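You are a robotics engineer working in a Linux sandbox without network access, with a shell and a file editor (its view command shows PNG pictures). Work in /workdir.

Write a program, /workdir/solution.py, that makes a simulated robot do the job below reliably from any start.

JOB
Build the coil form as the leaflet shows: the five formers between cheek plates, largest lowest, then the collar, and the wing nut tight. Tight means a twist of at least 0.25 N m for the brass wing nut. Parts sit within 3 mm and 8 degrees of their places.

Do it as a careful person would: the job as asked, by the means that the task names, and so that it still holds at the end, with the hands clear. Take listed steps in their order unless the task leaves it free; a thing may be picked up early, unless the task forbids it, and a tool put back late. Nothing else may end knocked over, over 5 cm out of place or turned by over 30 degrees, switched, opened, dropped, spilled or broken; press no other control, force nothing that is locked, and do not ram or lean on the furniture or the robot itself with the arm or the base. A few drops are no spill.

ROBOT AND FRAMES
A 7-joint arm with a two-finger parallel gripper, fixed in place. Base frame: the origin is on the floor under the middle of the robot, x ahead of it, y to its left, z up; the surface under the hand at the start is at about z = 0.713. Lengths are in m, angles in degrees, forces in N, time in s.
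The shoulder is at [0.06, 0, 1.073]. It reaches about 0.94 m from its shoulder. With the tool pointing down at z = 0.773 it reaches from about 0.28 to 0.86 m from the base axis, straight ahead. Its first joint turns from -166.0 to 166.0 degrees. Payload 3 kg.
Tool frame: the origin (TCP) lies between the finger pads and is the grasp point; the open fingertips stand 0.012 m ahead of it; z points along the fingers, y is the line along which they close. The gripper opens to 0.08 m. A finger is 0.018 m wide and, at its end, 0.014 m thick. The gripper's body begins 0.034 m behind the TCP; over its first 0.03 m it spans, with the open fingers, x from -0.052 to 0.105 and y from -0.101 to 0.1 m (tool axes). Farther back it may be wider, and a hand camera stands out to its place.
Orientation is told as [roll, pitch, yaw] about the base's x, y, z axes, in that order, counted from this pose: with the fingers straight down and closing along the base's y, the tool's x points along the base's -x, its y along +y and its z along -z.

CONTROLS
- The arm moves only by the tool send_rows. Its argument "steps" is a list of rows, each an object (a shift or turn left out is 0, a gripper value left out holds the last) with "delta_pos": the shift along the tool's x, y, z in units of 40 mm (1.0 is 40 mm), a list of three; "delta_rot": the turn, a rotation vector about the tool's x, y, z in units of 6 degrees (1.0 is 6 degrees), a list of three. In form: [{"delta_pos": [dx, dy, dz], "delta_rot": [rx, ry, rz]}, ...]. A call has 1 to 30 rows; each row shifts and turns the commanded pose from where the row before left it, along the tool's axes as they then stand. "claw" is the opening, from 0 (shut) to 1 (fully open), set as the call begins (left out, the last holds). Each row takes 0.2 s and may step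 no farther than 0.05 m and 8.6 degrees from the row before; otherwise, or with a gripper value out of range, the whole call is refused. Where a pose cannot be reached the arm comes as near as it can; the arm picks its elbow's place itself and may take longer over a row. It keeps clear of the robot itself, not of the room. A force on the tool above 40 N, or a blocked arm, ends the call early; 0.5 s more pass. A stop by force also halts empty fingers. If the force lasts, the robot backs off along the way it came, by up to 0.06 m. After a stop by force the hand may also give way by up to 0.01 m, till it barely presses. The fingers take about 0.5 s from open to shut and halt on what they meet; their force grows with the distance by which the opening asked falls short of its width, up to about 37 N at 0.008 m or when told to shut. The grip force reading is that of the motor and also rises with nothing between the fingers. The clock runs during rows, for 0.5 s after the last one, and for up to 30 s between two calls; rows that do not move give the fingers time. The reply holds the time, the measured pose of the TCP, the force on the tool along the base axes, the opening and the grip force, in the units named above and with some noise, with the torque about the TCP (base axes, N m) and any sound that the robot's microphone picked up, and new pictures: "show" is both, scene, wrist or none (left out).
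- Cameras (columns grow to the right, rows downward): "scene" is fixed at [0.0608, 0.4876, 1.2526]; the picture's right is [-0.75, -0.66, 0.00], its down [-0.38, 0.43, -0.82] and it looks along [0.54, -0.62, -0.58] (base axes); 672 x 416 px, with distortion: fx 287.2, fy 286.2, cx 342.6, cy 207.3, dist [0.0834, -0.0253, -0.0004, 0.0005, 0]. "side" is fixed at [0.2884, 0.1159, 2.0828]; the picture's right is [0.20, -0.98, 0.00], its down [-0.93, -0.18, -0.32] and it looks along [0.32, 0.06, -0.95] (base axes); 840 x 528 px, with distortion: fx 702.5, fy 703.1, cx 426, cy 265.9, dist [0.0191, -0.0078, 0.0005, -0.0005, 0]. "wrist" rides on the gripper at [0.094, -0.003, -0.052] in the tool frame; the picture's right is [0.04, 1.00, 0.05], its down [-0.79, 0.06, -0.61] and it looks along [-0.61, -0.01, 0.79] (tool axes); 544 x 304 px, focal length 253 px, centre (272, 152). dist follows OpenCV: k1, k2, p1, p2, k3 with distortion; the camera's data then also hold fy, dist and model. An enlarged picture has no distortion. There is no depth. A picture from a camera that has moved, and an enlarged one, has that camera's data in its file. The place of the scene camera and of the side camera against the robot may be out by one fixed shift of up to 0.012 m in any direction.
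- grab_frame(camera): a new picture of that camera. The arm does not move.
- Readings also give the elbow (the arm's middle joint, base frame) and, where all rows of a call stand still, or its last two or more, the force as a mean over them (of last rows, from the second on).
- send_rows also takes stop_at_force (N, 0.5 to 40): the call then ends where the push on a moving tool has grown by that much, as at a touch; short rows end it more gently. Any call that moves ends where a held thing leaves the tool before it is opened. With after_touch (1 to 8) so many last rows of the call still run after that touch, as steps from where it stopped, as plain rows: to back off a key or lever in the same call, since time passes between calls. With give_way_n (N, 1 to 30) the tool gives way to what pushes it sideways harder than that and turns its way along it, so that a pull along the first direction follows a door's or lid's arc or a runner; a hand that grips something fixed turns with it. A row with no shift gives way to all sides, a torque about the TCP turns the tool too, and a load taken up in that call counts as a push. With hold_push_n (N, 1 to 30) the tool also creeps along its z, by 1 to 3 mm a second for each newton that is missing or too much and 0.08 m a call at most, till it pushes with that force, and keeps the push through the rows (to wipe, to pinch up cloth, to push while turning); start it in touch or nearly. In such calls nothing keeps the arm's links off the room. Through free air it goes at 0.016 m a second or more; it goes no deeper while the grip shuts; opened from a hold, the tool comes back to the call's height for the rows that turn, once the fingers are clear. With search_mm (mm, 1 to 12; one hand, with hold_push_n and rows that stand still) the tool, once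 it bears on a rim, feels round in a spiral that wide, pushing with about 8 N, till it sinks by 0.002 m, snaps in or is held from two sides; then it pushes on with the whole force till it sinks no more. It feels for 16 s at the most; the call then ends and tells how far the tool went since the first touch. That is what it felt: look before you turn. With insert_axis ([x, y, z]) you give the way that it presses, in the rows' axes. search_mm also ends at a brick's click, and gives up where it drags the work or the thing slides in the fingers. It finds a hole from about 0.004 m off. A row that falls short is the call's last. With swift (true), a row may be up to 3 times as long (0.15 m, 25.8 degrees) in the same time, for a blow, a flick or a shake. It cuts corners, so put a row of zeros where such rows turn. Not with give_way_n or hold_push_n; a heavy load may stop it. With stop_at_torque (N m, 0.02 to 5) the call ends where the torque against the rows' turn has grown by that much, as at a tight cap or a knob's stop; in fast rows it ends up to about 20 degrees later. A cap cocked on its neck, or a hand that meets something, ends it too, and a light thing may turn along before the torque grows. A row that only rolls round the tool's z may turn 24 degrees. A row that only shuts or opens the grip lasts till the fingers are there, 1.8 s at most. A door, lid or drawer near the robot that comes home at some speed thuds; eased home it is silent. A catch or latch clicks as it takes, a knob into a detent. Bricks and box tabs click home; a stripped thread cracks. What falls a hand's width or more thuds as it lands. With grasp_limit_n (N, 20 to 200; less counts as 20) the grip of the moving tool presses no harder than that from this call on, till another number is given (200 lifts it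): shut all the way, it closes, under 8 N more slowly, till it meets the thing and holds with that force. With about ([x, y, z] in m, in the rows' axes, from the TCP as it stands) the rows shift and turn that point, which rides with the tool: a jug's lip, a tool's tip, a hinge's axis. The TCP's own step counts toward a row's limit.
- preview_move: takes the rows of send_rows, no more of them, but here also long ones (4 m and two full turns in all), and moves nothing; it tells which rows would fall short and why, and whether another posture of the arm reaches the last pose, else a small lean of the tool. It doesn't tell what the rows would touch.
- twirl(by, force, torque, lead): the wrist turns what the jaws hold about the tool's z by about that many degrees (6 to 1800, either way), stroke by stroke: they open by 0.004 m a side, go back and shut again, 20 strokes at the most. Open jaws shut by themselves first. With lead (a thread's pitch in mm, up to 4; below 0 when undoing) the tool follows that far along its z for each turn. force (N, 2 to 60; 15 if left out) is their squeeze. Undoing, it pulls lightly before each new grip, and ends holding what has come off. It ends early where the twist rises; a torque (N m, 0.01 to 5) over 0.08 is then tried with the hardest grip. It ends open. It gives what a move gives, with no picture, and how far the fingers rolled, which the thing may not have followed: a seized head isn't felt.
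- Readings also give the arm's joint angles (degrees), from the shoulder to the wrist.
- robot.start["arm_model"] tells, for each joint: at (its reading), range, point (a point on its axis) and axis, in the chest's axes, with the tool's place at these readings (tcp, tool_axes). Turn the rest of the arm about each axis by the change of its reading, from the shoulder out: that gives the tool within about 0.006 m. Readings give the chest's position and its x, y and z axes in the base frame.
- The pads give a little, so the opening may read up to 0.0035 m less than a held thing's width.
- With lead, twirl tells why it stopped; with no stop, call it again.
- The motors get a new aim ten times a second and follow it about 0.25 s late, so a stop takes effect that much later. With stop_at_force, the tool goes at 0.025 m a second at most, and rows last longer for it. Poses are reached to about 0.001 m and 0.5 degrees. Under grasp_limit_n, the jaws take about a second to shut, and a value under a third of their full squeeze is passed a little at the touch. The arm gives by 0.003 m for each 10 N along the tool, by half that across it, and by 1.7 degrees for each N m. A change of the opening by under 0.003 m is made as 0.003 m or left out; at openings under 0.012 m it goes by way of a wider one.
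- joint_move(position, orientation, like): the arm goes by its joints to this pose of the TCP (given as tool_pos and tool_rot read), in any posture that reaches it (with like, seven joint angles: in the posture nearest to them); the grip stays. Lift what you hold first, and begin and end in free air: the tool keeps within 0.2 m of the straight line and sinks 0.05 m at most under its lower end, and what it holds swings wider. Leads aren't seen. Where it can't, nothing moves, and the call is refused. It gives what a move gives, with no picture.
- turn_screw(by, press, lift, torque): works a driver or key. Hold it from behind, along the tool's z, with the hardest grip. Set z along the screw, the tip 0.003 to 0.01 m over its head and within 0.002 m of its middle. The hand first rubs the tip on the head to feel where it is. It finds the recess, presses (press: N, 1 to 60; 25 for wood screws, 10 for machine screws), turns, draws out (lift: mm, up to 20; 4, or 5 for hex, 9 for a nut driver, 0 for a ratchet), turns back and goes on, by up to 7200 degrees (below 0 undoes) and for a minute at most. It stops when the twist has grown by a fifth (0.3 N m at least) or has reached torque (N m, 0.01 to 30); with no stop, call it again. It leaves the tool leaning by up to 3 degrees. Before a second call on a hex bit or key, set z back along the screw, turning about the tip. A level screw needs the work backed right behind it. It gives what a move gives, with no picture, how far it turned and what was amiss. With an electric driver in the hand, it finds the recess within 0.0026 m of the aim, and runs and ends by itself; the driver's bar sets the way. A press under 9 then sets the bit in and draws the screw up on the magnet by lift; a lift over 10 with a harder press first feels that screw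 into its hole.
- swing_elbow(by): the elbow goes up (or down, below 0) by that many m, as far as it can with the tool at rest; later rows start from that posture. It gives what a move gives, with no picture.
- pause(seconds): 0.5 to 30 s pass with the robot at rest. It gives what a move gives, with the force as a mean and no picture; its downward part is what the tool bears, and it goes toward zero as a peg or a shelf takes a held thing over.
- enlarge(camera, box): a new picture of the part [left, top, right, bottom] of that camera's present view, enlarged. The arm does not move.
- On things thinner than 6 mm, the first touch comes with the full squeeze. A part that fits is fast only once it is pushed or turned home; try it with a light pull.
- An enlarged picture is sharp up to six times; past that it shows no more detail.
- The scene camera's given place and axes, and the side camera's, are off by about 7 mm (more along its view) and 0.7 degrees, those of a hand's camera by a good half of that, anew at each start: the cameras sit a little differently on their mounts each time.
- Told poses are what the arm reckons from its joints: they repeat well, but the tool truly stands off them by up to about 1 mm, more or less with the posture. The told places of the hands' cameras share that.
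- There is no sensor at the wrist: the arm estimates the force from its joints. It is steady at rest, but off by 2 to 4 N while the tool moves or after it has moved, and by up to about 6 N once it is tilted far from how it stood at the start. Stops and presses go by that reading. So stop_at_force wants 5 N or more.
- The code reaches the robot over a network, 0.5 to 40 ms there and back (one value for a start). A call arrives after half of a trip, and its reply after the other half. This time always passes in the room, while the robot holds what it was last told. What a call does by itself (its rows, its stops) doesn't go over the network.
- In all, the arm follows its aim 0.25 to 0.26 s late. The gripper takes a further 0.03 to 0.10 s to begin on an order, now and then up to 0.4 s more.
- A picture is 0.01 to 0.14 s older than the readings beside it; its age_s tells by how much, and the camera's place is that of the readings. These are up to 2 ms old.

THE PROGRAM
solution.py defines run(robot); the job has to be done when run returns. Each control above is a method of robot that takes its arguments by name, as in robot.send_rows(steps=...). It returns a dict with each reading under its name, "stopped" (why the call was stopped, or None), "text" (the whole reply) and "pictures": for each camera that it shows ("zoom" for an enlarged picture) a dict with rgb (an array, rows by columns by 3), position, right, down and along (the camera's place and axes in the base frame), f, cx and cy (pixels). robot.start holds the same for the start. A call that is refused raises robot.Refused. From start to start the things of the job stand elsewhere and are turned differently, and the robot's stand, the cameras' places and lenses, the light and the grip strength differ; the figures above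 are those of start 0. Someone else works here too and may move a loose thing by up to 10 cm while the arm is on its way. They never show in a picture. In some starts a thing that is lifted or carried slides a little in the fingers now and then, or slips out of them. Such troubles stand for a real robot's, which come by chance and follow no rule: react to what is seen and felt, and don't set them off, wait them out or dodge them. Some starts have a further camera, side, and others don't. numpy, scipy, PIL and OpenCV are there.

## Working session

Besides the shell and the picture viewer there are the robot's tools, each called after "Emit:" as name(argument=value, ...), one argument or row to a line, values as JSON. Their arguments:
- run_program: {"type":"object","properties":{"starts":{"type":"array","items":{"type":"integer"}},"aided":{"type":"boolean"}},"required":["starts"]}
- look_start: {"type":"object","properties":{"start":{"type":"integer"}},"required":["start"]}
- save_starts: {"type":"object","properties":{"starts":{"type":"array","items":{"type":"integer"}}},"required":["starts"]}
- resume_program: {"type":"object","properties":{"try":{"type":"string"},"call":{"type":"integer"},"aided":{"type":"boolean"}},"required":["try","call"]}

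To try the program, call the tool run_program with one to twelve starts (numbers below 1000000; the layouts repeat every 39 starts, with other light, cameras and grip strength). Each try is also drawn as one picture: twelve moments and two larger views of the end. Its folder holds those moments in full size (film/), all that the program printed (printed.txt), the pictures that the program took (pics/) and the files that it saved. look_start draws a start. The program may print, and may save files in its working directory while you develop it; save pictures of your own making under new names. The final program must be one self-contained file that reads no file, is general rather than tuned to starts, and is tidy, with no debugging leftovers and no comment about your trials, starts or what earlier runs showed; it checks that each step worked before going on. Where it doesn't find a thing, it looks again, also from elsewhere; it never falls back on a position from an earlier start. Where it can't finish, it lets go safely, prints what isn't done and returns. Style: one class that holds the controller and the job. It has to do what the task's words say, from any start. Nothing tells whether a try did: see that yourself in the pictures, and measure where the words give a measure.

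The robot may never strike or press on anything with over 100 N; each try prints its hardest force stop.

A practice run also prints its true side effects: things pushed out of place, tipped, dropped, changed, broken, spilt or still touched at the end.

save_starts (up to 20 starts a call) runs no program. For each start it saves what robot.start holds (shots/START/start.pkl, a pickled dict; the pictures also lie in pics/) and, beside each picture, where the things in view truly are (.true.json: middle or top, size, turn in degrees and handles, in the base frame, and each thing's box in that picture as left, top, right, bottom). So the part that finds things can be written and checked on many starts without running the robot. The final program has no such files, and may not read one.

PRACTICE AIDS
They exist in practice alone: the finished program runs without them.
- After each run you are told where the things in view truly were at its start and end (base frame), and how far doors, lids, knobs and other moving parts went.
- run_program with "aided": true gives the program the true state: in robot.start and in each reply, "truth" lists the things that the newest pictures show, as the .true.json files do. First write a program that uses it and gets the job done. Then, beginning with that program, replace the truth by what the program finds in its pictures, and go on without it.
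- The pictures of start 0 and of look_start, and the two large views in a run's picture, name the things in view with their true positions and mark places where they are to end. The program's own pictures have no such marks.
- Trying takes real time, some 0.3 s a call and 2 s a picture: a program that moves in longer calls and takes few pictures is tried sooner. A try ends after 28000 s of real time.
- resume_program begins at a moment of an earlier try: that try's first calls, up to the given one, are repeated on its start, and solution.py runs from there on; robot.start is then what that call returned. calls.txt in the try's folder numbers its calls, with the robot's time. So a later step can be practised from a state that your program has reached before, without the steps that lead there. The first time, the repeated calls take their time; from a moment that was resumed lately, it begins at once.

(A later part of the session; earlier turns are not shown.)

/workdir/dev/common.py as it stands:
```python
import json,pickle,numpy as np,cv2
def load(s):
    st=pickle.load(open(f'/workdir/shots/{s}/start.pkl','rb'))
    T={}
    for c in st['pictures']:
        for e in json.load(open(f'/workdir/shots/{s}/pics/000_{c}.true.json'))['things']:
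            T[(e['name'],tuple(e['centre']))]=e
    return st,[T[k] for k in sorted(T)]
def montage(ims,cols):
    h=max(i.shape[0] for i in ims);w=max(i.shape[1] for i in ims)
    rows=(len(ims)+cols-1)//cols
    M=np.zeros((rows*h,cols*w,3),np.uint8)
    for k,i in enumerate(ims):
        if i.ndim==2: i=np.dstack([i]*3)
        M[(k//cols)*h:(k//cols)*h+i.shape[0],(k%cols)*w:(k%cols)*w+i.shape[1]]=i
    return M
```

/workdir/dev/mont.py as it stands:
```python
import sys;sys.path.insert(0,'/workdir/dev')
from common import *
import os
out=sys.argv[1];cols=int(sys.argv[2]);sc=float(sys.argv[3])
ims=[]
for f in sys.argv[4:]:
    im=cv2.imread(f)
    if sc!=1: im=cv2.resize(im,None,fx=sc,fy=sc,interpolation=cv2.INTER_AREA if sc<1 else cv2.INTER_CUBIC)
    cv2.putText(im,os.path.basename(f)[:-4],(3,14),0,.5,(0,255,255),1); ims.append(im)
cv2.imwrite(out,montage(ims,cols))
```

Emit:
run_program(
  starts=[0],
  aided=true,
)

```text
start 0: the program ran to its end; ended at 124 s after 148 calls; force stops 0; side effects: none; picture: runs/005_start0/film.png
truly, at the start (base frame, m): former arbor middle [0.701, 0.192, 0.785], turned -118.0 degrees; brown cheek plate middle [0.575, 0.512, 0.734], turned 96.0 degrees; red coil former middle [0.695, -0.09, 0.729], turned -95.0 degrees; brown cheek plate middle [0.618, 0.43, 0.734], turned -89.0 degrees; yellow coil former middle [0.8, -0.15, 0.729], turned -19.0 degrees; brown cheek plate middle [0.655, 0.358, 0.734], turned -75.0 degrees; green coil former middle [0.777, -0.026, 0.729], turned 25.0 degrees; brown cheek plate middle [0.706, 0.566, 0.734], turned -75.0 degrees; blue coil former middle [0.683, -0.153, 0.729], turned -36.0 degrees; brown cheek plate middle [0.741, 0.495, 0.734], turned -60.0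 degrees; white coil former middle [0.685, -0.033, 0.729], turned 55.0 degrees; brown cheek plate middle [0.779, 0.414, 0.734], turned 118.0 degrees; clamp collar middle [0.578, -0.021, 0.728], turned 4.0 degrees; brass wing nut middle [0.578, -0.116, 0.733], turned 27.0 degrees; cheek board middle [0.678, 0.463, 0.722], turned -65.0 degrees
truly, at the end (base frame, m): former arbor middle [0.699, 0.193, 0.785], turned -118.0 degrees; brown cheek plate middle [0.574, 0.511, 0.734], turned 96.0 degrees; red coil former middle [0.699, 0.193, 0.754], turned -118.0 degrees; brown cheek plate middle [0.699, 0.193, 0.745], turned -118.0 degrees; yellow coil former middle [0.8, -0.15, 0.729], turned -19.0 degrees; brown cheek plate middle [0.699, 0.193, 0.763], turned -120.0 degrees; green coil former middle [0.777, -0.026, 0.729], turned 25.0 degrees; brown cheek plate middle [0.705, 0.565, 0.734], turned -75.0 degrees; blue coil former middle [0.674, -0.144, 0.738], turned -112.0 degrees; brown cheek plate middle [0.74, 0.494, 0.734], turned -60.0 degrees; white coil former middle [0.685, -0.033, 0.729], turned 55.0 degrees; brown cheek plate middle [0.778, 0.413, 0.734], turned 118.0 degrees; clamp collar middle [0.578, -0.021, 0.728], turned 4.0 degrees; brass wing nut middle [0.578, -0.116, 0.733], turned 27.0 degrees; cheek board middle [0.677, 0.461, 0.722], turned -65.0 degrees; black spacer middle [0.676, 0.499, 0.4], turned -87.0 degrees
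.0559 [19.9, 37.1, -3.6, 99.5, 3.4, 43.3, 42.7] None t 114.3
go [0.701  0.192  0.8415] err mm [-0.4  0.4  2.4] deg [ 0.14  0.04 -0.2 ] [-0.5, 0.9, 3.7] [-0.15, -0.02, -0.04] 0.0559 [19.9, 37.5, -3.6, 99.3, 3.4, 43.3, 42.8] stopped in row 2: the force on the tool changed by as much as was asked; the commanded pose now lies on the row's line, as far along as the tool got t 115.4
time_s: 115.4
tool_pos: [0.7006, 0.1924, 0.8439]
tool_rot: [0.1, 0.1, -28.2]
wrist_force: [-0.5, 0.9, 3.7]
ft_torque: [-0.15, -0.02, -0.04]
grip_width: 0.0559
finger_force: 36.7
joint angles: [19.9, 37.5, -3.6, 99.3, 3.4, 43.3, 42.8]
elbow: [0.3038, 0.083, 1.2739]
joints allow a turn about the tool's z of: [100.0, -280.0]
chest position: [-0.0, 0.0, 1.0731]
chest axes: [[1.0, 0.0, 0.0], [0.0, 1.0, 0.0], [0.0, 0.0, 1.0]]
stopped in row 2: the force on the tool changed by as much as was asked; the commanded pose now lies on the row's line, as far along as the tool got
zoom p2_sc [198, 163, 272, 237] (416, 672, 3) {'f': 1619.6, 'cx': 934.2, 'cy': 248.9} 0.43
send_rows {'claw': 0.8875000000000001} -> time_s: 116.3 | tool_pos: [0.7006, 0.1925, 0.8439] | tool_rot: [0.1, 0.1, -28.1] | wrist_force: [-0.2, 0.9, 3.6] | mean force: [-0.28, 0.9, 3.6] | ft_torque: [-0.16, -0.02, -0.04] | grip_width: 0.0711 | finger_force: 0.0 | joint angles: [19.9, 37.5, -3.6, 99.3, 3.4, 43.3, 42.8] | elbow: [0.3038, 0.083, 1.2739] | joints allow a turn about the tool's z of: [100.0, -280.0] | chest position: [-0.0, 0.0, 1.0731] | chest axes: [[1.0, 0.0, 0.0], [0.0, 1.0, 0.0], [0.0, 0.0, 1.0]]
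go [0.701 0.192 0.9  ] err mm [-0.7 -0.1  0. ] deg [ 0.14  0.04 -0.2 ] [-2.4, -0.5, 0.3] [0.05, -0.19, 0.08] 0.0711 [20.1, 32.0, -3.9, 99.2, 2.9, 48.9, 43.0] None t 117.3
zoom p2_sc2 [198, 163, 272, 237] (416, 672, 3) {'f': 1619.6, 'cx': 934.2, 'cy': 248.9} 0.46
go [0.6 0.4 0.9] err mm [-0.4 -0.1 -1.1] deg [-0.47 -0.17  0.3 ] [-1.0, -2.0, 1.5] [0.22, -0.16, 0.04] 0.0711 [29.7, 32.8, 8.0, 98.2, -6.4, 49.5, 20.2] None t 119.3
go [0.638 0.43  0.794] err mm [-0.4  0.2  0.4] deg [ 0.1  0.1 -0. ] [-1.8, 0.6, 0.4] [0.04, -0.3, 0.12] 0.0711 [33.8, 51.1, 3.6, 82.7, -3.6, 46.3, 38.5] None t 120.6
zoom pl0z [168, 22, 395, 248] (304, 544, 3) {'f': 339.9, 'cx': 259.2, 'cy': 174.9} 0.27
go [0.618 0.43  0.794] err mm [ 0.7 -0.4  0.8] deg [0.1 0.3 0. ] [-1.9, -0.4, 0.5] [0.0, -0.13, 0.16] 0.0711 [21.1, 50.8, 20.0, 86.9, -21.1, 46.2, -40.9] None t 123.7
zoom pl1z [177, 59, 384, 266] (304, 544, 3) {'f': 371.1, 'cx': 259.5, 'cy': 136.6} 0.28
```

```bash
cd /workdir; d=$(ls -d runs/*|tail -1); cd $d; cat printed.txt | sed 's/| elbow.*//' | cut -c1-260; python3 ../../dev/mont.py ../../dev/a.png 4 .85 p1_*.png red_*.png p2_*.png pl0.png pl1.png
```

```text
go [0.6  0.3  0.92] err mm [0.2 0.8 0.5] deg [ 0.06  0.13 -0.1 ] [-2.5, -0.3, 1.0] [0.05, -0.34, 0.05] 0.0802 [24.4, 22.4, 5.0, 111.5, -2.5, 46.2, 10.8] None t 1.4
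go [0.6  0.3  0.92] err mm [-0.5 -1.  -0.8] deg [-0.21 -0.29  0.2 ] [-1.0, -0.3, 1.2] [0.0, -0.11, 0.18] 0.0802 [24.4, 22.2, 4.9, 112.0, -3.0, 45.7, 10.8] None t 2.3
go [0.6  0.3  0.92] err mm [0.3 0.5 0.6] deg [0.28 0.1  0.1 ] [-0.4, -1.4, -0.6] [0.17, -0.1, 0.18] 0.0802 [24.2, 22.3, 5.1, 111.7, -2.3, 46.1, 10.4] None t 3.0
go [0.6  0.3  0.92] err mm [-0.4 -0.1 -0.6] deg [-0.26  0.12 -0.5 ] [-0.7, -0.5, 2.2] [-0.02, -0.13, 0.12] 0.0802 [24.5, 22.4, 4.8, 111.5, -2.8, 46.4, 11.4] None t 3.7
  dx [-0.3 -0.1 -0.6] [-0.1, 0.2, 19.6] [-0.3, 0.1, 2.5]
  dx [-0.2 -0.1 -0.5] [-0.1, 0.2, 19.6] [-0.3, 0.2, 2.5]
  dx [-0.2 -0.1 -0.6] [-0.1, 0.2, 19.6] [-0.2, 0.1, 2.5]
  dx [-0.9 -1.  -0.2] [-0.1, 0.2, 19.6] [-1.2, 1.0, 2.4]
  dx [-0.9 -0.9 -0.3] [-0.1, 0.2, 19.6] [-1.2, 1.0, 2.4]
  dx [-0.9 -0.9 -0.3] [-0.1, 0.2, 19.6] [-1.2, 1.0, 2.5]
  dx [-0.9 -1.  -0.3] [-0.1, 0.2, 19.6] [-1.1, 1.0, 2.4]
  dx [-0.9 -1.  -0.2] [-0.1, 0.2, 19.6] [-1.2, 1.0, 2.4]
  dy [-0.9 -0.9 -0.3] [-0.1, 0.2, 19.6] [-1.2, 1.0, 2.4]
  dy [-1.5  0.2 -0.4] [-0.1, 0.2, 19.6] [-1.3, 0.3, 2.1]
  dy [-1.4  0.1 -0.4] [-0.1, 0.2, 19.6] [-1.3, 0.2, 2.1]
  dy [-1.4  0.1 -0.4] [-0.1, 0.2, 19.6] [-1.2, 0.2, 2.1]
  dy [-1.4  0.1 -0.4] [-0.1, 0.2, 19.6] [-1.2, 0.3, 2.1]
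  dy [-1.4  0.1 -0.4] [-0.1, 0.2, 19.6] [-1.3, 0.3, 2.1]
  dy [-2.2  0.8 -0.3] [-0.1, 0.2, 19.6] [-0.7, 0.6, 1.3]
  dy [-2.2  0.8 -0.3] [-0.1, 0.2, 19.6] [-0.7, 0.6, 1.4]
  0 [-2.2  0.8 -0.3] [-0.1, 0.2, 19.6] [-0.7, 0.5, 1.4]
  0 [-2.2  0.8 -0.3] [-0.1, 0.2, 19.6] [-0.8, 0.6, 1.4]
  0 [-2.2  0.8 -0.3] [-0.1, 0.2, 19.6] [-0.7, 0.6, 1.4]
go [0.653  0.4306 0.9   ] err mm [ 0.2 -0.4  0.2] deg [-0.   0.1  0.1] [-0.8, 0.4, 1.9] [0.04, 0.03, -0.04] 0.0802 [33.8, 43.5, 2.8, 79.2, -2.3, 57.4, 36.0] None t 21.8
go [0.653  0.4306 0.778 ] err mm [0.1 0.7 0.8] deg [0.  0.  0.1] [-0.6, -0.9, 1.0] [0.03, 0.05, 0.11] 0.0711 [34.2, 55.4, 2.5, 77.2, -2.7, 47.5, 36.3] None t 23.7
go [0.653  0.4306 0.738 ] err mm [0.9 1.5 3.4] deg [-0.4  -0.21  0.1 ] [-1.5, 0.6, 7.3] [-0.21, -0.27, 0.1] 0.0707 [34.6, 60.2, 2.0, 74.4, -3.1, 45.6, 36.7] None t 25.2
go [0.653  0.4306 0.738 ] err mm [0.8 0.8 3.4] deg [-0.09 -0.4   0.1 ] [0.4, 2.1, 12.6] [-0.48, -0.07, 0.19] 0.0703 [34.5, 59.9, 2.1, 74.9, -3.0, 44.9, 36.6] None t 25.9
send_rows {'claw': 0} -> time_s: 27.3 | tool_pos: [0.6533, 0.4303, 0.7398] | tool_rot: [0.6, -0.1, 0.8] | wrist_force: [-1.2, 0.9, 10.8] | mean force: [-1.28, 1.21, 10.96] | ft_torque: [0.08, 0.11, 0.05] | grip_width: 0.0536 | finger_force: 36.8 | joint angles
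go [0.653  0.4306 0.9   ] err mm [-1.2 -0.9 -6.3] deg [-0.1  0.3 -0.2] [-0.4, 0.2, 0.0] [0.07, -0.16, 0.06] 0.0536 [33.8, 43.9, 2.9, 79.5, -2.3, 57.0, 36.3] None t 29.1
go [0.7319 0.1756 0.9   ] err mm [1.5 2.6 1. ] deg [-0.27 -0.31  0.5 ] [-0.4, -1.1, 0.3] [0.22, -0.27, 0.04] 0.0536 [19.4, 36.5, -5.4, 91.5, 3.6, 52.0, 40.4] None t 31.5
go [0.7319 0.1756 0.8765] err mm [ 0.3 -1.3  0. ] deg [ 0.14  0.04 -0.1 ] [-1.7, 0.1, -0.2] [-0.09, -0.31, 0.04] 0.0536 [18.8, 38.4, -5.1, 92.1, 4.3, 49.6, 40.1] None t 33.0
go [0.7319 0.1756 0.8765] err mm [ 0.3 -1.3  0. ] deg [0. 0. 0.] [-1.7, 0.1, -0.2] [-0.1, -0.31, 0.04] 0.0536 [18.8, 38.4, -5.1, 92.1, 4.3, 49.6, 40.1] None t 33.7
go [0.7319 0.1756 0.8715] err mm [-0.5  0.7  0.1] deg [ 0.09 -0.05 -0.1 ] [-0.7, -0.2, 0.3] [-0.15, -0.13, 0.07] 0.0536 [18.9, 38.9, -5.0, 92.2, 4.3, 49.1, 40.3] None t 35.0
go [0.7319 0.1756 0.8665] err mm [ 0.3  0.  -0.5] deg [ 0.05  0.09 -0.1 ] [-0.2, -0.3, 1.3] [-0.2, 0.0, 0.01] 0.0536 [18.9, 39.4, -5.0, 92.1, 4.3, 48.7, 40.2] None t 36.1
go [0.7319 0.1756 0.8615] err mm [0.5 0.  0.4] deg [ 0.09 -0.05 -0.1 ] [0.1, -0.4, 2.1] [-0.27, 0.04, 0.02] 0.0536 [18.8, 39.9, -5.0, 92.0, 4.4, 48.3, 40.1] None t 37.0
go [0.7319 0.1756 0.8565] err mm [-0.4 -0.8 -0.6] deg [ 0.05  0.09 -0.1 ] [-0.8, -0.3, 1.5] [-0.16, -0.03, -0.03] 0.0536 [18.8, 40.3, -4.9, 92.3, 4.4, 47.7, 40.1] None t 38.1
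go [0.7319 0.1756 0.8515] err mm [0.3 0.  0.3] deg [ 0.05  0.09 -0.  ] [-0.4, 1.0, 1.0] [-0.29, -0.01, 0.07] 0.0536 [18.8, 40.8, -4.9, 92.0, 4.4, 47.4, 40.1] None t 39.1
go [0.7319 0.1756 0.8465] err mm [ 0.2  0.  -0.5] deg [ 0.09 -0.05 -0.1 ] [-1.9, -1.2, 1.6] [0.01, -0.21, 0.02] 0.0536 [18.8, 41.4, -4.9, 92.0, 4.5, 46.8, 40.1] None t 40.2
go [0.7319 0.1756 0.8415] err mm [-0.2  0.3  0.3] deg [-0.27 -0.31  0.5 ] [-1.9, -0.6, 0.4] [-0.02, -0.23, 0.16] 0.0536 [19.0, 41.6, -5.0, 92.3, 4.1, 46.0, 40.0] None t 41.1
go [0.7319 0.1756 0.8365] err mm [-0.1  0.4 -0.1] deg [-0.26  0.36 -0.1 ] [-1.0, 0.2, 1.1] [0.02, -0.04, 0.06] 0.0536 [18.9, 42.5, -4.9, 91.5, 4.3, 46.6, 40.3] None t 42.2
go [0.7319 0.1756 0.8315] err mm [-0.3 -0.2 -0.1] deg [ 0.09 -0.05 -0.1 ] [-1.1, 2.4, 0.8] [0.05, -0.03, -0.05] 0.0536 [18.7, 42.8, -4.7, 91.9, 4.6, 45.4, 40.1] None t 43.1
go [0.7319 0.1756 0.8265] err mm [-0.4 -0.1 -0.5] deg [ 0.   0.  -0.1] [-0.6, 0.2, 1.8] [0.14, -0.11, -0.05] 0.0536 [18.7, 43.3, -4.7, 91.8, 4.6, 45.0, 40.1] None t 44.1
go [0.7319 0.1756 0.8215] err mm [-0.3  0.   0.5] deg [ 0.14  0.04 -0.  ] [-2.5, 1.3, 2.1] [0.19, 0.01, -0.06] 0.0536 [18.6, 43.8, -4.6, 91.7, 4.7, 44.8, 39.9] None t 45.0
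go [0.7319 0.1756 0.8165] err mm [-0.4 -0.1  0.1] deg [ 0.05  0.09 -0.  ] [-2.5, 1.1, 1.2] [0.19, -0.13, -0.07] 0.0536 [18.6, 44.4, -4.6, 91.5, 4.7, 44.3, 39.9] None t 46.1
go [0.7319 0.1756 0.8115] err mm [-0.2 -0.1 -0.2] deg [ 0.05  0.09 -0.1 ] [-0.5, 1.6, 1.3] [0.19, 0.02, 0.11] 0.0536 [18.6, 45.0, -4.6, 91.4, 4.8, 43.9, 39.9] None t 47.2
go [0.7319 0.1756 0.8065] err mm [0.1 0.3 0. ] deg [ 0.09  0.18 -0.  ] [-3.3, 2.7, 3.8] [0.12, 0.04, 0.05] 0.0536 [18.5, 45.6, -4.5, 91.1, 4.8, 43.7, 39.8] None t 48.1
go [0.7319 0.1756 0.8015] err mm [-0.   0.5  0.8] deg [-0.14 -0.04  0.6 ] [-6.0, 1.4, 3.2] [0.23, -0.16, 0.1] 0.0536 [18.6, 46.1, -4.5, 91.0, 4.5, 43.2, 39.5] None t 49.2
go [0.7319 0.1756 0.7965] err mm [-0.2  0.1 -1.1] deg [ 0.09 -0.05 -0.  ] [-5.6, 1.1, 4.1] [0.2, -0.05, 0.08] 0.0536 [18.4, 46.7, -4.4, 90.9, 4.9, 42.5, 39.8] None t 50.4
go [0.7319 0.1756 0.7915] err mm [-0.2 -0.1  0.3] deg [ 0.09 -0.05 -0.  ] [-5.6, 1.8, 2.9] [0.06, -0.12, 0.06] 0.0536 [18.4, 47.1, -4.4, 90.8, 4.9, 42.2, 39.7] None t 51.3
go [0.7319 0.1756 0.7865] err mm [-0.2  0.1  0.4] deg [-0.18 -0.13 -0.3 ] [-6.0, 1.4, 4.2] [0.08, 0.05, 0.21] 0.0536 [18.7, 47.7, -4.6, 90.6, 4.8, 41.8, 40.3] None t 52.4
go [0.7319 0.1756 0.7815] err mm [-0.1  0.3  0.2] deg [-0.04  0.14 -0.1 ] [-7.2, 2.4, 2.7] [0.06, -0.02, 0.2] 0.0536 [18.5, 48.4, -4.4, 90.2, 4.9, 41.7, 40.0] None t 53.5
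go [0.7319 0.1756 0.7765] err mm [-0.   0.3  0.4] deg [-0.09  0.05 -0.1 ] [-6.9, 3.0, 3.6] [-0.04, -0.07, 0.21] 0.0536 [18.4, 49.0, -4.4, 90.0, 4.9, 41.3, 40.0] None t 54.6
go [0.7319 0.1756 0.7715] err mm [0.3 0.5 1. ] deg [ 0.31 -0.28  0.4 ] [-2.2, -0.4, 2.1] [-0.07, -0.18, 0.14] 0.0536 [18.1, 49.3, -4.0, 90.2, 5.1, 40.4, 39.3] stopped in row 3: the force on the tool changed by as much as was asked; the commanded pose now lies 
time_s: 56.1
tool_pos: [0.7322, 0.1761, 0.7725]
tool_rot: [0.4, -0.1, -27.6]
wrist_force: [-2.2, -0.4, 2.1]
ft_torque: [-0.07, -0.18, 0.14]
grip_width: 0.0536
finger_force: 36.7
joint angles: [18.1, 49.3, -4.0, 90.2, 5.1, 40.4, 39.3]
elbow: [0.34, 0.0859, 1.217]
joints allow a turn about the tool's z of: [100.0, -280.0]
chest position: [-0.0, 0.0, 1.0731]
chest axes: [[1.0, 0.0, 0.0], [0.0, 1.0, 0.0], [0.0, 0.0, 1.0]]
stopped in row 3: the force on the tool changed by as much as was asked; the commanded pose now lies on the row's line, as far along as the tool got
zoom p1_sc [198, 163, 272, 237] (416, 672, 3) {'f': 1619.6, 'cx': 934.2, 'cy': 248.9} 0.41
send_rows {'claw': 0.8875000000000001} -> time_s: 57.0 | tool_pos: [0.7322, 0.1761, 0.7726] | tool_rot: [0.4, -0.1, -27.6] | wrist_force: [-1.3, -0.7, 1.9] | mean force: [-1.47, -0.65, 1.85] | ft_torque: [-0.09, -0.19, 0.14] | grip_width: 0.0707 | finger_force
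go [0.7319 0.1756 0.9   ] err mm [-0.3  0.   0.3] deg [ 0.04 -0.14 -0.1 ] [-1.6, -0.7, 1.5] [0.08, -0.31, -0.06] 0.0707 [19.0, 36.3, -5.2, 92.0, 3.9, 51.8, 40.5] None t 58.3
zoom p1_sc2 [198, 163, 272, 237] (416, 672, 3) {'f': 1619.6, 'cx': 934.2, 'cy': 248.9} 0.4
go [ 0.7169 -0.0919  0.9   ] err mm [ 0.5 -0.1 -0.2] deg [0.13 0.39 0.07] [-2.2, 0.9, 2.7] [-0.06, -0.36, -0.03] 0.0707 [-4.1, 44.1, -5.0, 75.7, 2.4, 80.7, -4.3] None t 60.0
go [ 0.7169 -0.0919  0.778 ] err mm [ 0.8  0.1 -0.1] deg [ 0.09 -0.11  0.07] [-2.2, -0.3, 1.9] [0.18, -0.22, 0.01] 0.0585 [-4.5, 54.8, -4.4, 75.6, 2.9, 69.6, -4.3] None t 61.3
go [ 0.7169 -0.0919  0.738 ] err mm [3.1 0.  7.7] deg [-0.78 -0.33  0.27] [0.2, 2.3, 16.1] [-0.7, -0.27, 0.09] 0.0581 [-4.3, 58.8, -4.5, 73.4, 2.6, 67.4, -3.8] None t 62.6
go [ 0.7169 -0.0919  0.738 ] err mm [ 3.4 -0.2  6.2] deg [-1.16 -0.3   0.11] [4.6, 2.1, 25.6] [-0.95, 0.1, 0.23] 0.0585 [-4.1, 59.1, -4.7, 73.2, 2.4, 67.4, -3.4] None t 63.3
send_rows {'claw': 0} -> time_s: 64.8 | tool_pos: [0.7178, -0.0926, 0.7401] | tool_rot: [-0.4, 19.8, -5.6] | wrist_force: [-0.3, 1.7, 20.1] | mean force: [0.94, 1.72, 20.4] | ft_torque: [-0.38, -0.16, 0.03] | grip_width: 0.0422 | finger_force: 36.8 | joint ang
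go [ 0.7169 -0.0919  0.9   ] err mm [ -2.9  -2.5 -10.5] deg [1.07 0.41 0.12] [-1.4, 0.1, -0.6] [0.1, -0.24, -0.02] 0.0422 [-5.0, 44.3, -4.3, 76.8, 2.7, 79.5, -5.0] None t 66.5
go [0.7204 0.1817 0.9   ] err mm [0.4 0.6 0.4] deg [-0.17  0.09 -0.03] [-2.6, -0.1, 0.2] [0.09, -0.28, -0.05] 0.0422 [11.7, 44.6, 0.5, 75.4, 12.7, 75.9, 35.4] None t 68.6
go [0.7204 0.1817 0.882 ] err mm [-0.7 -0.1  0.4] deg [ 0.12 -0.18 -0.17] [-2.3, -0.6, 2.9] [0.12, -0.6, -0.05] 0.0422 [11.6, 45.5, 0.5, 76.6, 12.9, 73.6, 34.8] None t 69.3
go [0.7204 0.1817 0.882 ] err mm [ 0.6 -0.5 -0.5] deg [ 0.12 -0.18 -0.17] [-2.7, -1.0, 1.2] [0.17, -0.51, 0.03] 0.0422 [11.6, 45.8, 0.5, 76.2, 12.9, 73.8, 34.8] None t 70.0
go [0.7204 0.1817 0.877 ] err mm [-0.3  0.6  0. ] deg [-0.2   0.22  0.4 ] [-1.0, -0.3, 1.4] [0.1, -0.21, -0.07] 0.0422 [11.8, 46.4, 0.5, 75.7, 12.6, 74.1, 34.7] None t 71.0
go [0.7204 0.1817 0.872 ] err mm [ 0.7 -0.5  0.4] deg [-0.25  0.13 -0.1 ] [-0.6, -0.9, 2.0] [0.18, -0.23, -0.03] 0.0422 [11.7, 46.8, 0.5, 75.8, 12.7, 73.5, 34.9] None t 72.1
go [0.7204 0.1817 0.867 ] err mm [-0.3  0.  -0.7] deg [ 0.07 -0.26 -0.17] [-2.1, -0.4, 2.4] [0.1, -0.37, 0.07] 0.0422 [11.7, 46.8, 0.6, 76.8, 13.0, 72.1, 34.5] None t 73.2
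go [0.7204 0.1817 0.862 ] err mm [-0.  -0.1  0.6] deg [0.47 0.09 0.36] [-2.4, 0.4, 1.5] [-0.04, -0.36, 0.18] 0.0422 [11.4, 47.5, 0.8, 76.2, 13.1, 72.4, 33.9] None t 74.1
go [0.7204 0.1817 0.857 ] err mm [ 0.2 -0.5 -0.3] deg [-0.3   0.04 -0.2 ] [-2.9, 0.0, 0.8] [0.11, -0.34, 0.04] 0.0422 [11.8, 48.0, 0.5, 76.1, 12.8, 71.9, 34.7] None t 75.2
go [0.7204 0.1817 0.852 ] err mm [ 0.8 -0.2  2.1] deg [-0.34 -0.04 -0.2 ] [1.5, -2.3, 6.4] [0.2, -0.15, 0.04] 0.0422 [11.8, 48.3, 0.5, 76.0, 12.8, 71.7, 34.7] None t 76.1
go [0.7204 0.1817 0.847 ] err mm [ 1.4 -0.8 -0.4] deg [0.34 0.05 0.2 ] [2.7, -1.6, 4.4] [0.07, -0.47, -0.07] 0.0422 [11.4, 49.0, 0.8, 75.9, 13.1, 71.1, 33.7] None t 77.3
go [0.7204 0.1817 0.842 ] err mm [ 1.3 -0.6  0.3] deg [-0.18 -0.13  0.13] [5.4, -3.7, 3.4] [0.23, -0.37, 0.04] 0.0422 [11.7, 49.3, 0.6, 76.0, 12.8, 70.6, 34.1] None t 78.2
go [0.7204 0.1817 0.837 ] err mm [ 1.1 -0.8  2. ] deg [ 0.11 -0.4  -0.2 ] [9.4, -2.1, 5.4] [-0.07, -0.32, 0.07] 0.0422 [11.6, 49.3, 0.7, 76.5, 13.1, 69.7, 34.0] None t 79.3
go [0.7204 0.1817 0.832 ] err mm [ 1.  -1.  -0.1] deg [ 0.11 -0.4  -0.2 ] [9.5, -3.8, 5.4] [-0.04, -0.51, 0.07] 0.0422 [11.6, 50.0, 0.7, 76.5, 13.1, 69.1, 33.9] None t 80.4
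go [0.7204 0.1817 0.827 ] err mm [ 1.2 -0.8  0.6] deg [-0.21  0.   -0.03] [13.5, -4.3, 5.3] [-0.29, -0.25, 0.1] 0.0422 [11.7, 50.8, 0.6, 75.7, 12.8, 69.6, 34.0] None t 81.5
go [0.7204 0.1817 0.822 ] err mm [-1.2 -0.1 -1.4] deg [-0.25  0.13  0.  ] [12.4, -4.9, 2.8] [-0.16, -0.27, -0.03] 0.0422 [11.8, 51.0, 0.7, 76.2, 12.9, 68.9, 33.9] None t 82.6
go [0.7204 0.1817 0.817 ] err mm [-1.   0.2  0.1] deg [0.22 0.22 0.07] [8.6, -6.2, 3.6] [0.09, -0.39, 0.21] 0.0422 [11.5, 51.5, 0.9, 76.0, 13.2, 68.7, 33.5] None t 83.8
go [0.7204 0.1817 0.812 ] err mm [-1.   0.2 -0.5] deg [ 0.19  0.35 -0.  ] [5.4, -6.9, 5.6] [-0.09, -0.63, 0.15] 0.0422 [11.6, 52.3, 0.9, 75.5, 13.2, 68.6, 33.5] None t 84.9
go [0.7204 0.1817 0.807 ] err mm [-1.   0.4 -0.4] deg [-0.  0. -0.] [4.2, -3.5, 3.6] [-0.11, -0.32, 0.15] 0.0422 [11.7, 52.5, 0.8, 75.8, 13.1, 67.7, 33.5] None t 85.8
go [0.7204 0.1817 0.802 ] err mm [-1.2  0.7 -0.3] deg [-0.07  0.26  0.07] [-1.2, -4.8, 5.2] [-0.15, -0.37, 0.14] 0.0422 [11.7, 53.2, 0.8, 75.4, 13.1, 67.7, 33.5] None t 86.7
go [0.7204 0.1817 0.797 ] err mm [-0.8  0.5 -2. ] deg [-0.02  0.35  0.07] [-0.6, -3.6, 3.0] [-0.14, -0.5, 0.04] 0.0422 [11.7, 54.0, 0.9, 75.0, 13.2, 67.4, 33.4] None t 87.6
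go [0.7204 0.1817 0.792 ] err mm [-1.1  0.5 -1.2] deg [-0.01 -0.22  0.17] [-3.8, -4.0, 1.7] [-0.24, -0.41, 0.1] 0.0422 [11.7, 54.0, 0.8, 75.6, 13.1, 66.3, 33.2] None t 88.5
go [0.7204 0.1817 0.787 ] err mm [-0.4 -0.1  0.9] deg [ 0.14  0.26 -0.  ] [-3.8, -3.3, 2.3] [-0.22, -0.19, 0.27] 0.0422 [11.6, 54.8, 0.9, 74.7, 13.2, 66.9, 33.3] None t 89.4
go [0.7204 0.1817 0.782 ] err mm [-0.6  0.4 -0.1] deg [-0.05 -0.09  0.1 ] [-6.1, -2.8, 2.9] [-0.09, -0.44, 0.2] 0.0422 [11.7, 55.2, 0.8, 74.9, 13.1, 65.9, 33.1] None t 90.5
go [0.7204 0.1817 0.777 ] err mm [-0.5  0.1 -0.1] deg [-0.17  0.09  0.17] [-7.3, -4.6, 4.6] [-0.05, -0.24, 0.15] 0.0422 [11.8, 55.9, 0.8, 74.3, 13.0, 65.9, 33.1] None t 91.5
go [0.7204 0.1817 0.772 ] err mm [-0.5  0.2  0.9] deg [0.01 0.22 0.03] [-11.4, -3.1, 6.5] [-0.24, -0.22, 0.24] 0.0422 [11.6, 56.5, 0.9, 73.9, 13.2, 66.0, 33.1] None t 92.4
go [0.7204 0.1817 0.767 ] err mm [-0.3  0.1 -1.5] deg [0.06 0.31 0.03] [-11.2, -3.1, 5.8] [-0.04, -0.16, 0.25] 0.0422 [11.6, 57.4, 0.9, 73.4, 13.2, 65.6, 33.0] None t 93.5
go [0.7204 0.1817 0.762 ] err mm [-0.5  0.1  3.4] deg [ 0.17 -0.09  0.03] [-1.3, 0.0, 3.2] [-0.04, -0.12, 0.12] 0.0422 [11.6, 57.0, 1.0, 74.2, 13.3, 64.8, 32.8] stopped in row 2: the force on the tool changed by as much as was asked; the commanded pose now lie
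time_s: 94.7
tool_pos: [0.7199, 0.1818, 0.7654]
tool_rot: [0.2, 20.0, -27.9]
wrist_force: [-1.3, 0.0, 3.2]
ft_torque: [-0.04, -0.12, 0.12]
grip_width: 0.0422
finger_force: 36.6
joint angles: [11.6, 57.0, 1.0, 74.2, 13.3, 64.8, 32.8]
elbow: [0.3631, 0.0639, 1.176]
joints allow a turn about the tool's z of: [100.0, -270.0]
chest position: [-0.0, 0.0, 1.0731]
chest axes: [[1.0, 0.0, 0.0], [0.0, 1.0, 0.0], [0.0, 0.0, 1.0]]
stopped in row 2: the force on the tool changed by as much as was asked; the commanded pose now lies on the row's line, as far along as the tool got
zoom red_sc [198, 163, 272, 237] (416, 672, 3) {'f': 1619.6, 'cx': 934.2, 'cy': 248.9} 0.5
send_rows {'claw': 0.7374999999999999} -> time_s: 95.6 | tool_pos: [0.7199, 0.1818, 0.7654] | tool_rot: [0.2, 20.0, -27.9] | wrist_force: [-0.3, 0.4, 2.4] | mean force: [-0.47, 0.33, 2.56] | ft_torque: [0.01, -0.14, 0.12] | grip_width: 0.0589 | finger_force: 0
go [0.7204 0.1817 0.9   ] err mm [ 0.7 -0.4 -0.5] deg [ 0.04 -0.13  0.07] [-1.0, -0.8, 1.5] [0.16, -0.38, -0.01] 0.0589 [11.4, 44.5, 0.8, 75.8, 12.6, 75.5, 35.1] None t 96.8
zoom red_sc2 [198, 163, 272, 237] (416, 672, 3) {'f': 1619.6, 'cx': 934.2, 'cy': 248.9} 0.47
go [0.655 0.358 0.9  ] err mm [0.2 0.3 0.4] deg [-0.05  0.19  0.1 ] [-0.2, -1.1, 0.1] [0.12, -0.13, 0.12] 0.0589 [26.1, 36.5, 5.9, 91.6, -4.4, 52.4, 18.5] None t 98.5
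go [0.655 0.358 0.778] err mm [-0.2  0.2 -0.8] deg [0.04 0.22 0.1 ] [-1.3, -0.3, 1.1] [-0.01, -0.2, 0.16] 0.0711 [26.8, 49.0, 5.0, 89.9, -5.5, 41.6, 19.0] None t 99.8
go [0.655 0.358 0.738] err mm [ 0.1  0.2 -0.3] deg [-0.07 -0.12 -0.3 ] [-0.9, 0.0, 1.6] [-0.03, -0.15, 0.11] 0.0711 [27.3, 53.7, 4.3, 88.0, -5.8, 38.5, 19.7] None t 101.1
go [0.655 0.358 0.738] err mm [0.3 0.1 1.5] deg [-0.04 -0.22  0.3 ] [-0.7, -0.1, 1.1] [0.03, -0.12, 0.02] 0.0711 [27.2, 53.5, 4.4, 88.1, -5.9, 38.5, 19.2] None t 101.8
send_rows {'claw': 0} -> time_s: 103.2 | tool_pos: [0.6551, 0.3582, 0.7386] | tool_rot: [-0.1, -0.1, 15.3] | wrist_force: [-0.1, -0.1, 1.0] | mean force: [-0.34, -0.06, 1.12] | ft_torque: [0.01, -0.01, 0.08] | grip_width: 0.0559 | finger_force: 37.5 | joint an
go [0.655 0.358 0.9  ] err mm [ 0.1 -1.3  0.4] deg [ 0.39  0.1  -0.3 ] [0.9, 0.7, -0.4] [-0.11, 0.16, -0.01] 0.0559 [25.8, 36.2, 6.0, 92.2, -4.1, 51.7, 18.5] None t 104.9
go [0.701 0.192 0.9  ] err mm [-0.1  0.6  0.9] deg [-0.41 -0.13  0.3 ] [-1.9, 1.1, 2.0] [-0.19, -0.3, 0.08] 0.0559 [20.4, 32.0, -4.1, 99.0, 2.4, 49.1, 43.1] None t 106.7
go [0.701  0.192  0.8765] err mm [0.9 0.6 0.6] deg [ 0.09  0.18 -0.4 ] [-0.9, 0.6, 0.6] [-0.11, -0.26, -0.04] 0.0559 [20.0, 34.4, -3.8, 98.9, 3.2, 46.9, 43.1] None t 107.4
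go [0.701  0.192  0.8765] err mm [-0.7 -0.5 -0.7] deg [0.14 0.27 0.2 ] [-1.4, -0.1, 1.7] [-0.02, -0.36, -0.04] 0.0559 [19.9, 34.3, -3.7, 99.3, 3.1, 46.8, 42.5] None t 108.1
go [0.701  0.192  0.8715] err mm [0.4 0.2 0.4] deg [-0.01 -0.45  0.2 ] [-1.7, -0.2, 1.1] [0.01, -0.43, 0.06] 0.0559 [20.1, 34.6, -3.8, 99.7, 2.9, 45.4, 42.8] None t 109.0
go [0.701  0.192  0.8665] err mm [-0.3 -0.5 -1.3] deg [-0.27 -0.08 -0.3 ] [-0.4, -0.6, 2.2] [-0.09, -0.12, 0.09] 0.0559 [20.3, 35.3, -4.0, 99.4, 2.9, 45.5, 43.4] None t 110.1
go [0.701  0.192  0.8615] err mm [0.5 0.4 0.6] deg [0.05 0.31 0.2 ] [-1.3, -0.6, 1.3] [-0.04, -0.26, 0.18] 0.0559 [19.9, 35.9, -3.7, 98.9, 3.2, 45.6, 42.5] None t 111.0
go [0.701  0.192  0.8565] err mm [-0.2 -0.2 -0.1] deg [ 0.4 -0.1 -0.3] [-0.7, 0.6, 0.6] [-0.16, -0.1, 0.11] 0.0559 [19.8, 36.1, -3.6, 99.5, 3.5, 44.3, 42.7] None t 112.2
go [0.701  0.192  0.8515] err mm [ 0.1 -0.3  0.3] deg [-0.36 -0.04  0.2 ] [0.4, 1.1, 1.2] [-0.15, 0.0, 0.06] 0.0559 [20.2, 36.7, -3.9, 99.3, 2.9, 44.1, 42.8] None t 113.1
go [0.701  0.192  0.8465] err mm [-0.4  0.5 -0.2] deg [ 0.18 -0.09 -0.1 ] [-0.7, -0.1, 1.6] [-0.05, -0.12, -0.08] 0.0559 [19.9, 37.1, -3.6, 99.5, 3.4, 43.3, 42.7] None t 114.3
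go [0.701  0.192  0.8415] err mm [-0.4  0.4  2.4] deg [ 0.14  0.04 -0.2 ] [-0.5, 0.9, 3.7] [-0.15, -0.02, -0.04] 0.0559 [19.9, 37.5, -3.6, 99.3, 3.4, 43.3, 42.8] stopped in row 2: the force on the tool changed by as much as was asked; the commanded pose now li
time_s: 115.4
tool_pos: [0.7006, 0.1924, 0.8439]
tool_rot: [0.1, 0.1, -28.2]
wrist_force: [-0.5, 0.9, 3.7]
ft_torque: [-0.15, -0.02, -0.04]
grip_width: 0.0559
finger_force: 36.7
joint angles: [19.9, 37.5, -3.6, 99.3, 3.4, 43.3, 42.8]
elbow: [0.3038, 0.083, 1.2739]
joints allow a turn about the tool's z of: [100.0, -280.0]
chest position: [-0.0, 0.0, 1.0731]
chest axes: [[1.0, 0.0, 0.0], [0.0, 1.0, 0.0], [0.0, 0.0, 1.0]]
stopped in row 2: the force on the tool changed by as much as was asked; the commanded pose now lies on the row's line, as far along as the tool got
zoom p2_sc [198, 163, 272, 237] (416, 672, 3) {'f': 1619.6, 'cx': 934.2, 'cy': 248.9} 0.43
send_rows {'claw': 0.8875000000000001} -> time_s: 116.3 | tool_pos: [0.7006, 0.1925, 0.8439] | tool_rot: [0.1, 0.1, -28.1] | wrist_force: [-0.2, 0.9, 3.6] | mean force: [-0.28, 0.9, 3.6] | ft_torque: [-0.16, -0.02, -0.04] | grip_width: 0.0711 | finger_force: 0
go [0.701 0.192 0.9  ] err mm [-0.7 -0.1  0. ] deg [ 0.14  0.04 -0.2 ] [-2.4, -0.5, 0.3] [0.05, -0.19, 0.08] 0.0711 [20.1, 32.0, -3.9, 99.2, 2.9, 48.9, 43.0] None t 117.3
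zoom p2_sc2 [198, 163, 272, 237] (416, 672, 3) {'f': 1619.6, 'cx': 934.2, 'cy': 248.9} 0.46
go [0.6 0.4 0.9] err mm [-0.4 -0.1 -1.1] deg [-0.47 -0.17  0.3 ] [-1.0, -2.0, 1.5] [0.22, -0.16, 0.04] 0.0711 [29.7, 32.8, 8.0, 98.2, -6.4, 49.5, 20.2] None t 119.3
go [0.638 0.43  0.794] err mm [-0.4  0.2  0.4] deg [ 0.1  0.1 -0. ] [-1.8, 0.6, 0.4] [0.04, -0.3, 0.12] 0.0711 [33.8, 51.1, 3.6, 82.7, -3.6, 46.3, 38.5] None t 120.6
zoom pl0z [168, 22, 395, 248] (304, 544, 3) {'f': 339.9, 'cx': 259.2, 'cy': 174.9} 0.27
go [0.618 0.43  0.794] err mm [ 0.7 -0.4  0.8] deg [0.1 0.3 0. ] [-1.9, -0.4, 0.5] [0.0, -0.13, 0.16] 0.0711 [21.1, 50.8, 20.0, 86.9, -21.1, 46.2, -40.9] None t 123.7
zoom pl1z [177, 59, 384, 266] (304, 544, 3) {'f': 371.1, 'cx': 259.5, 'cy': 136.6} 0.28
```

View /workdir/dev/a.png

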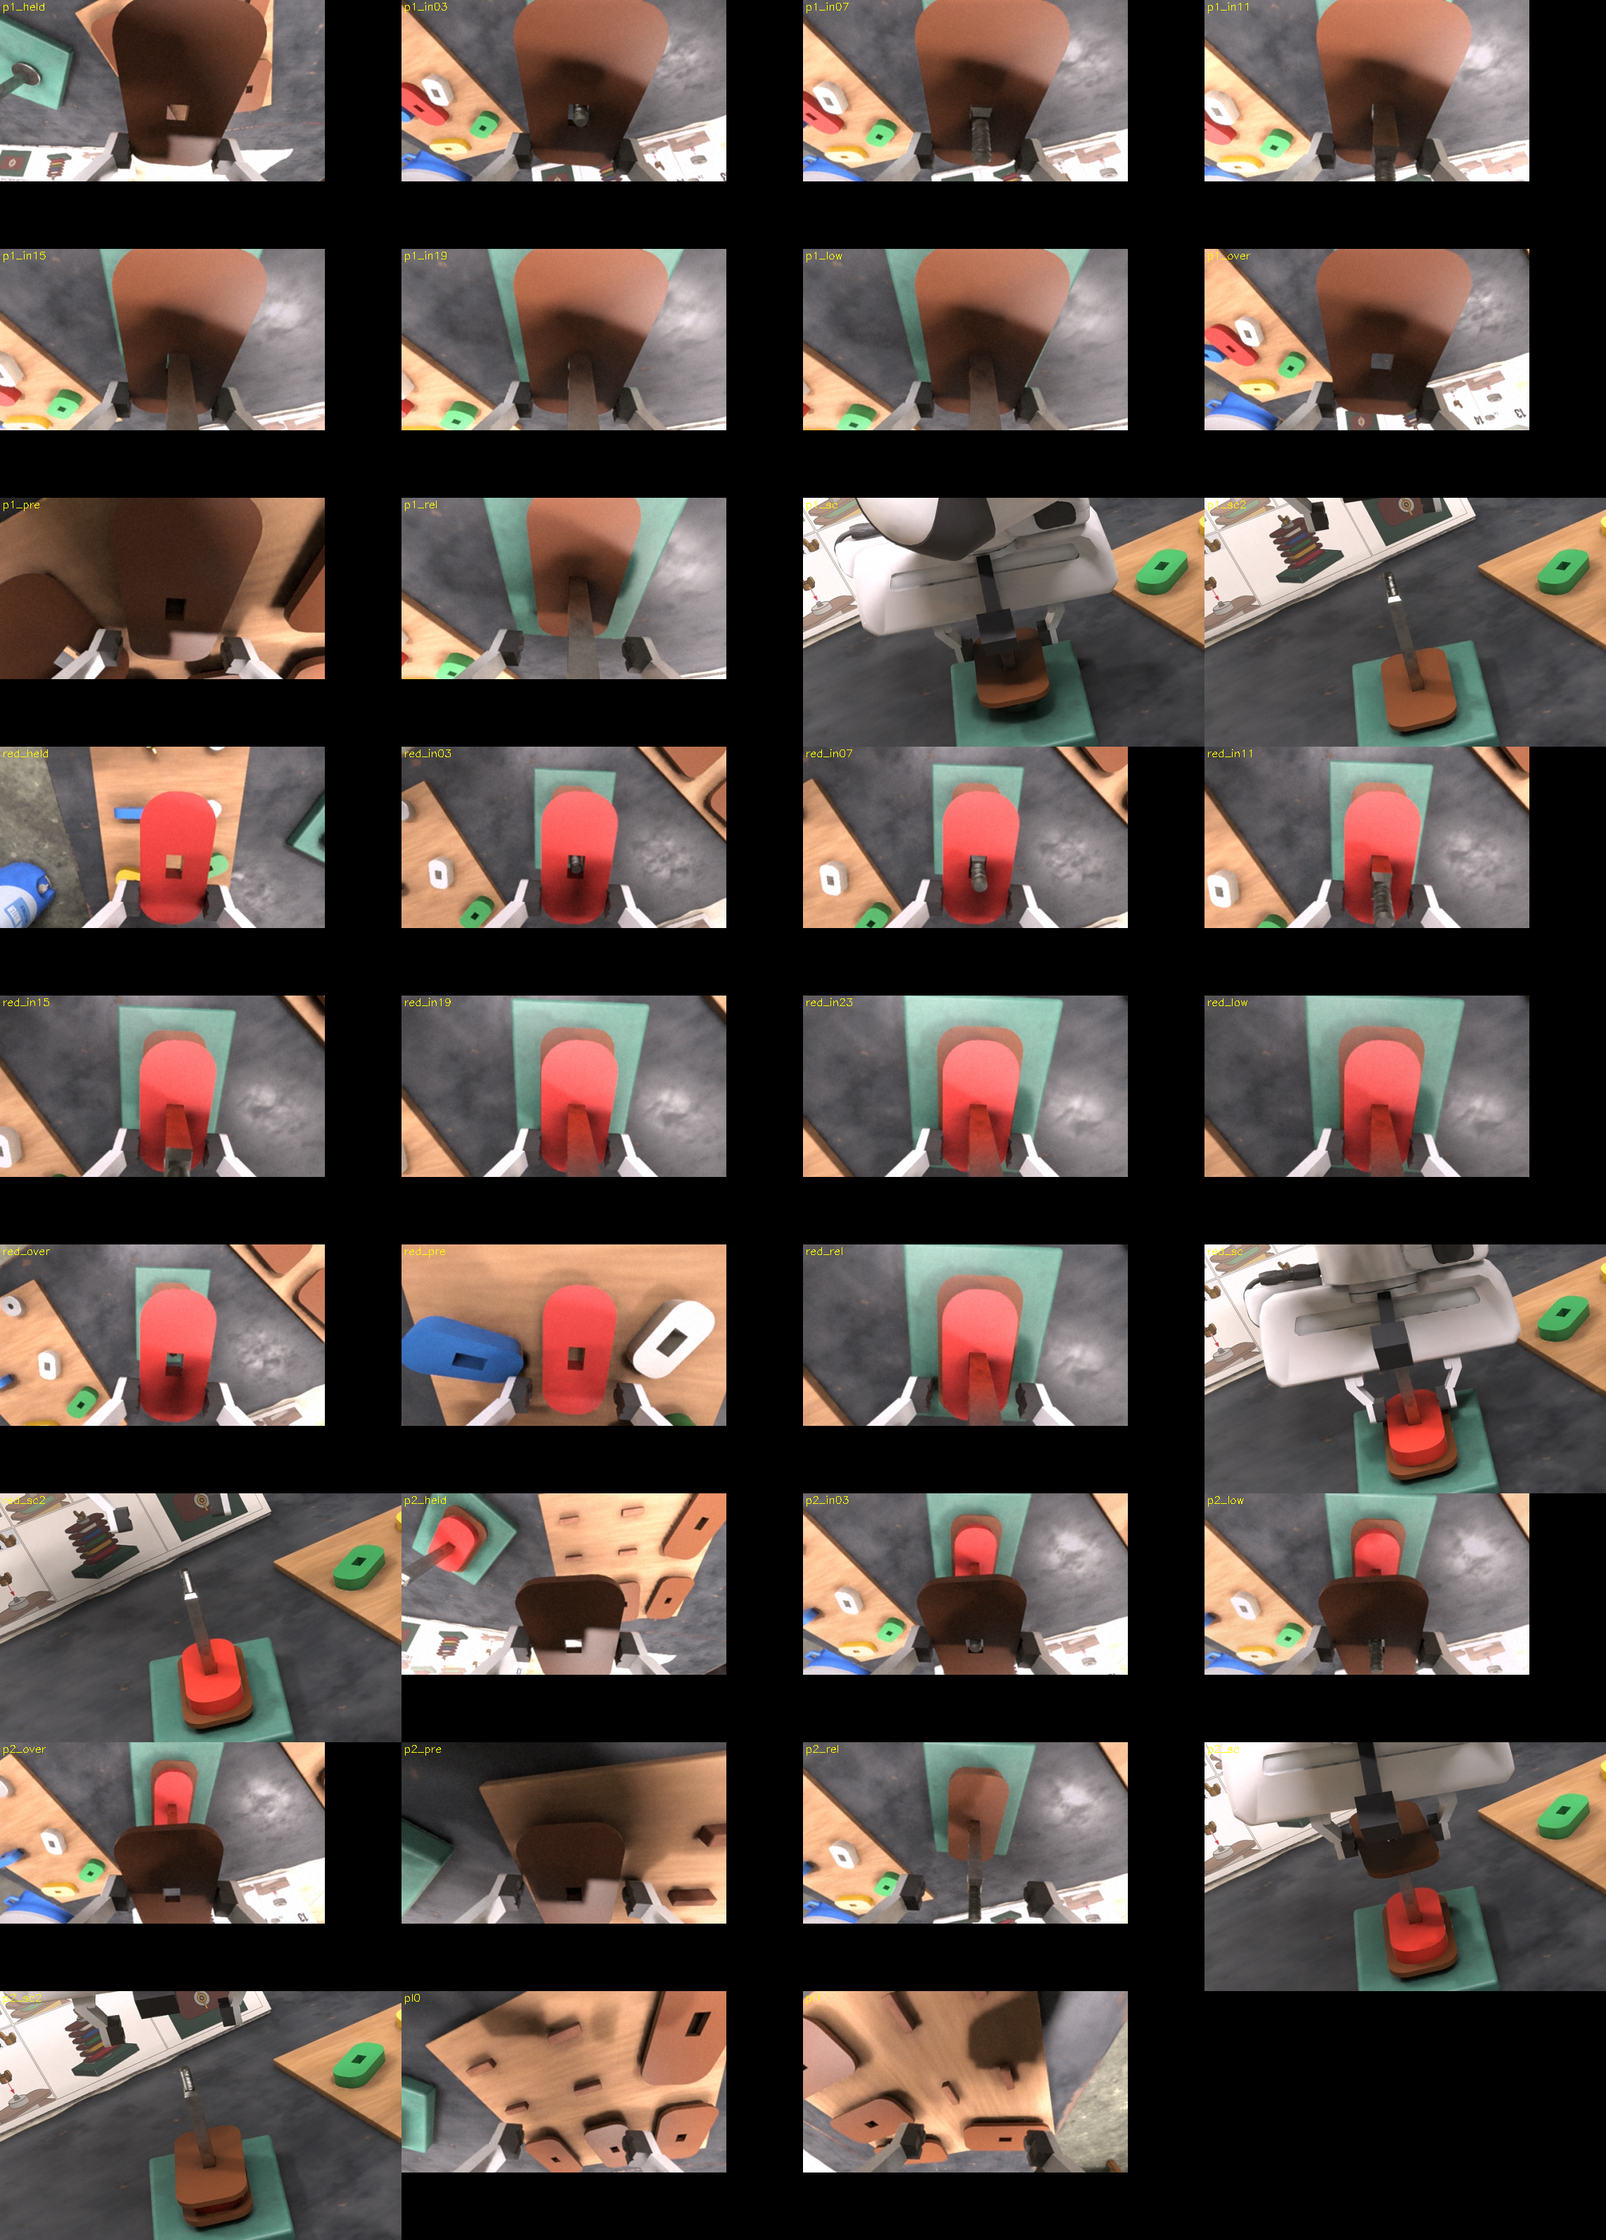

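```bash
cd /workdir && cat >> dev/common.py <<'E'
def project(c,P):
    d=np.asarray(P,float)-c['position']; z=d@c['along']; x=d@c['right']/z; y=d@c['down']/z
    if 'dist' in c:
        k1,k2,p1,p2,k3=c['dist']; r=np.minimum(x*x+y*y,3); g=1+k1*r+k2*r*r+k3*r**3
        x,y=x*g+2*p1*x*y+p2*(r+2*x*x),y*g+p1*(r+2*y*y)+2*p2*x*y
    u=np.stack([c['cx']+c['f']*x-.5,c['cy']+c.get('fy',c['f'])*y-.5],-1)
    u[z<.01]=-1e4
    return u
E
python3 -c "
import sys;sys.path.insert(0,'dev')
from common import *
ims=[]
for s in range(39):
    st,T=load(s)
    a=np.array([e for e in T if 'arbor' in e['name']][0]['centre'])
    p=np.mean([e['centre'] for e in T if 'plate' in e['name']],0); f=np.mean([e['centre'] for e in T if 'coil former' in e['name'] or 'nut' in e['name'] or 'collar' in e['name']],0)
    u=f-p;u[2]=0;u/=np.linalg.norm(u); v=np.cross([0,0,1],u)
    X,Y=np.meshgrid(np.arange(-.52,.52,.0028),np.arange(.4,-.25,-.0028))
    P=a+X[...,None]*u+Y[...,None]*v; P[...,2]=f[2]-.012
    c=st['pictures']['side']; uv=project(c,P).astype(np.float32)
    im=cv2.remap(c['rgb'][...,::-1].copy(),uv[...,0],uv[...,1],1); cv2.putText(im,str(s),(5,20),0,.7,(0,255,255),2); ims.append(im)
cv2.imwrite('dev/a.png',montage(ims,5))
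"
```

```text
(no output)
```

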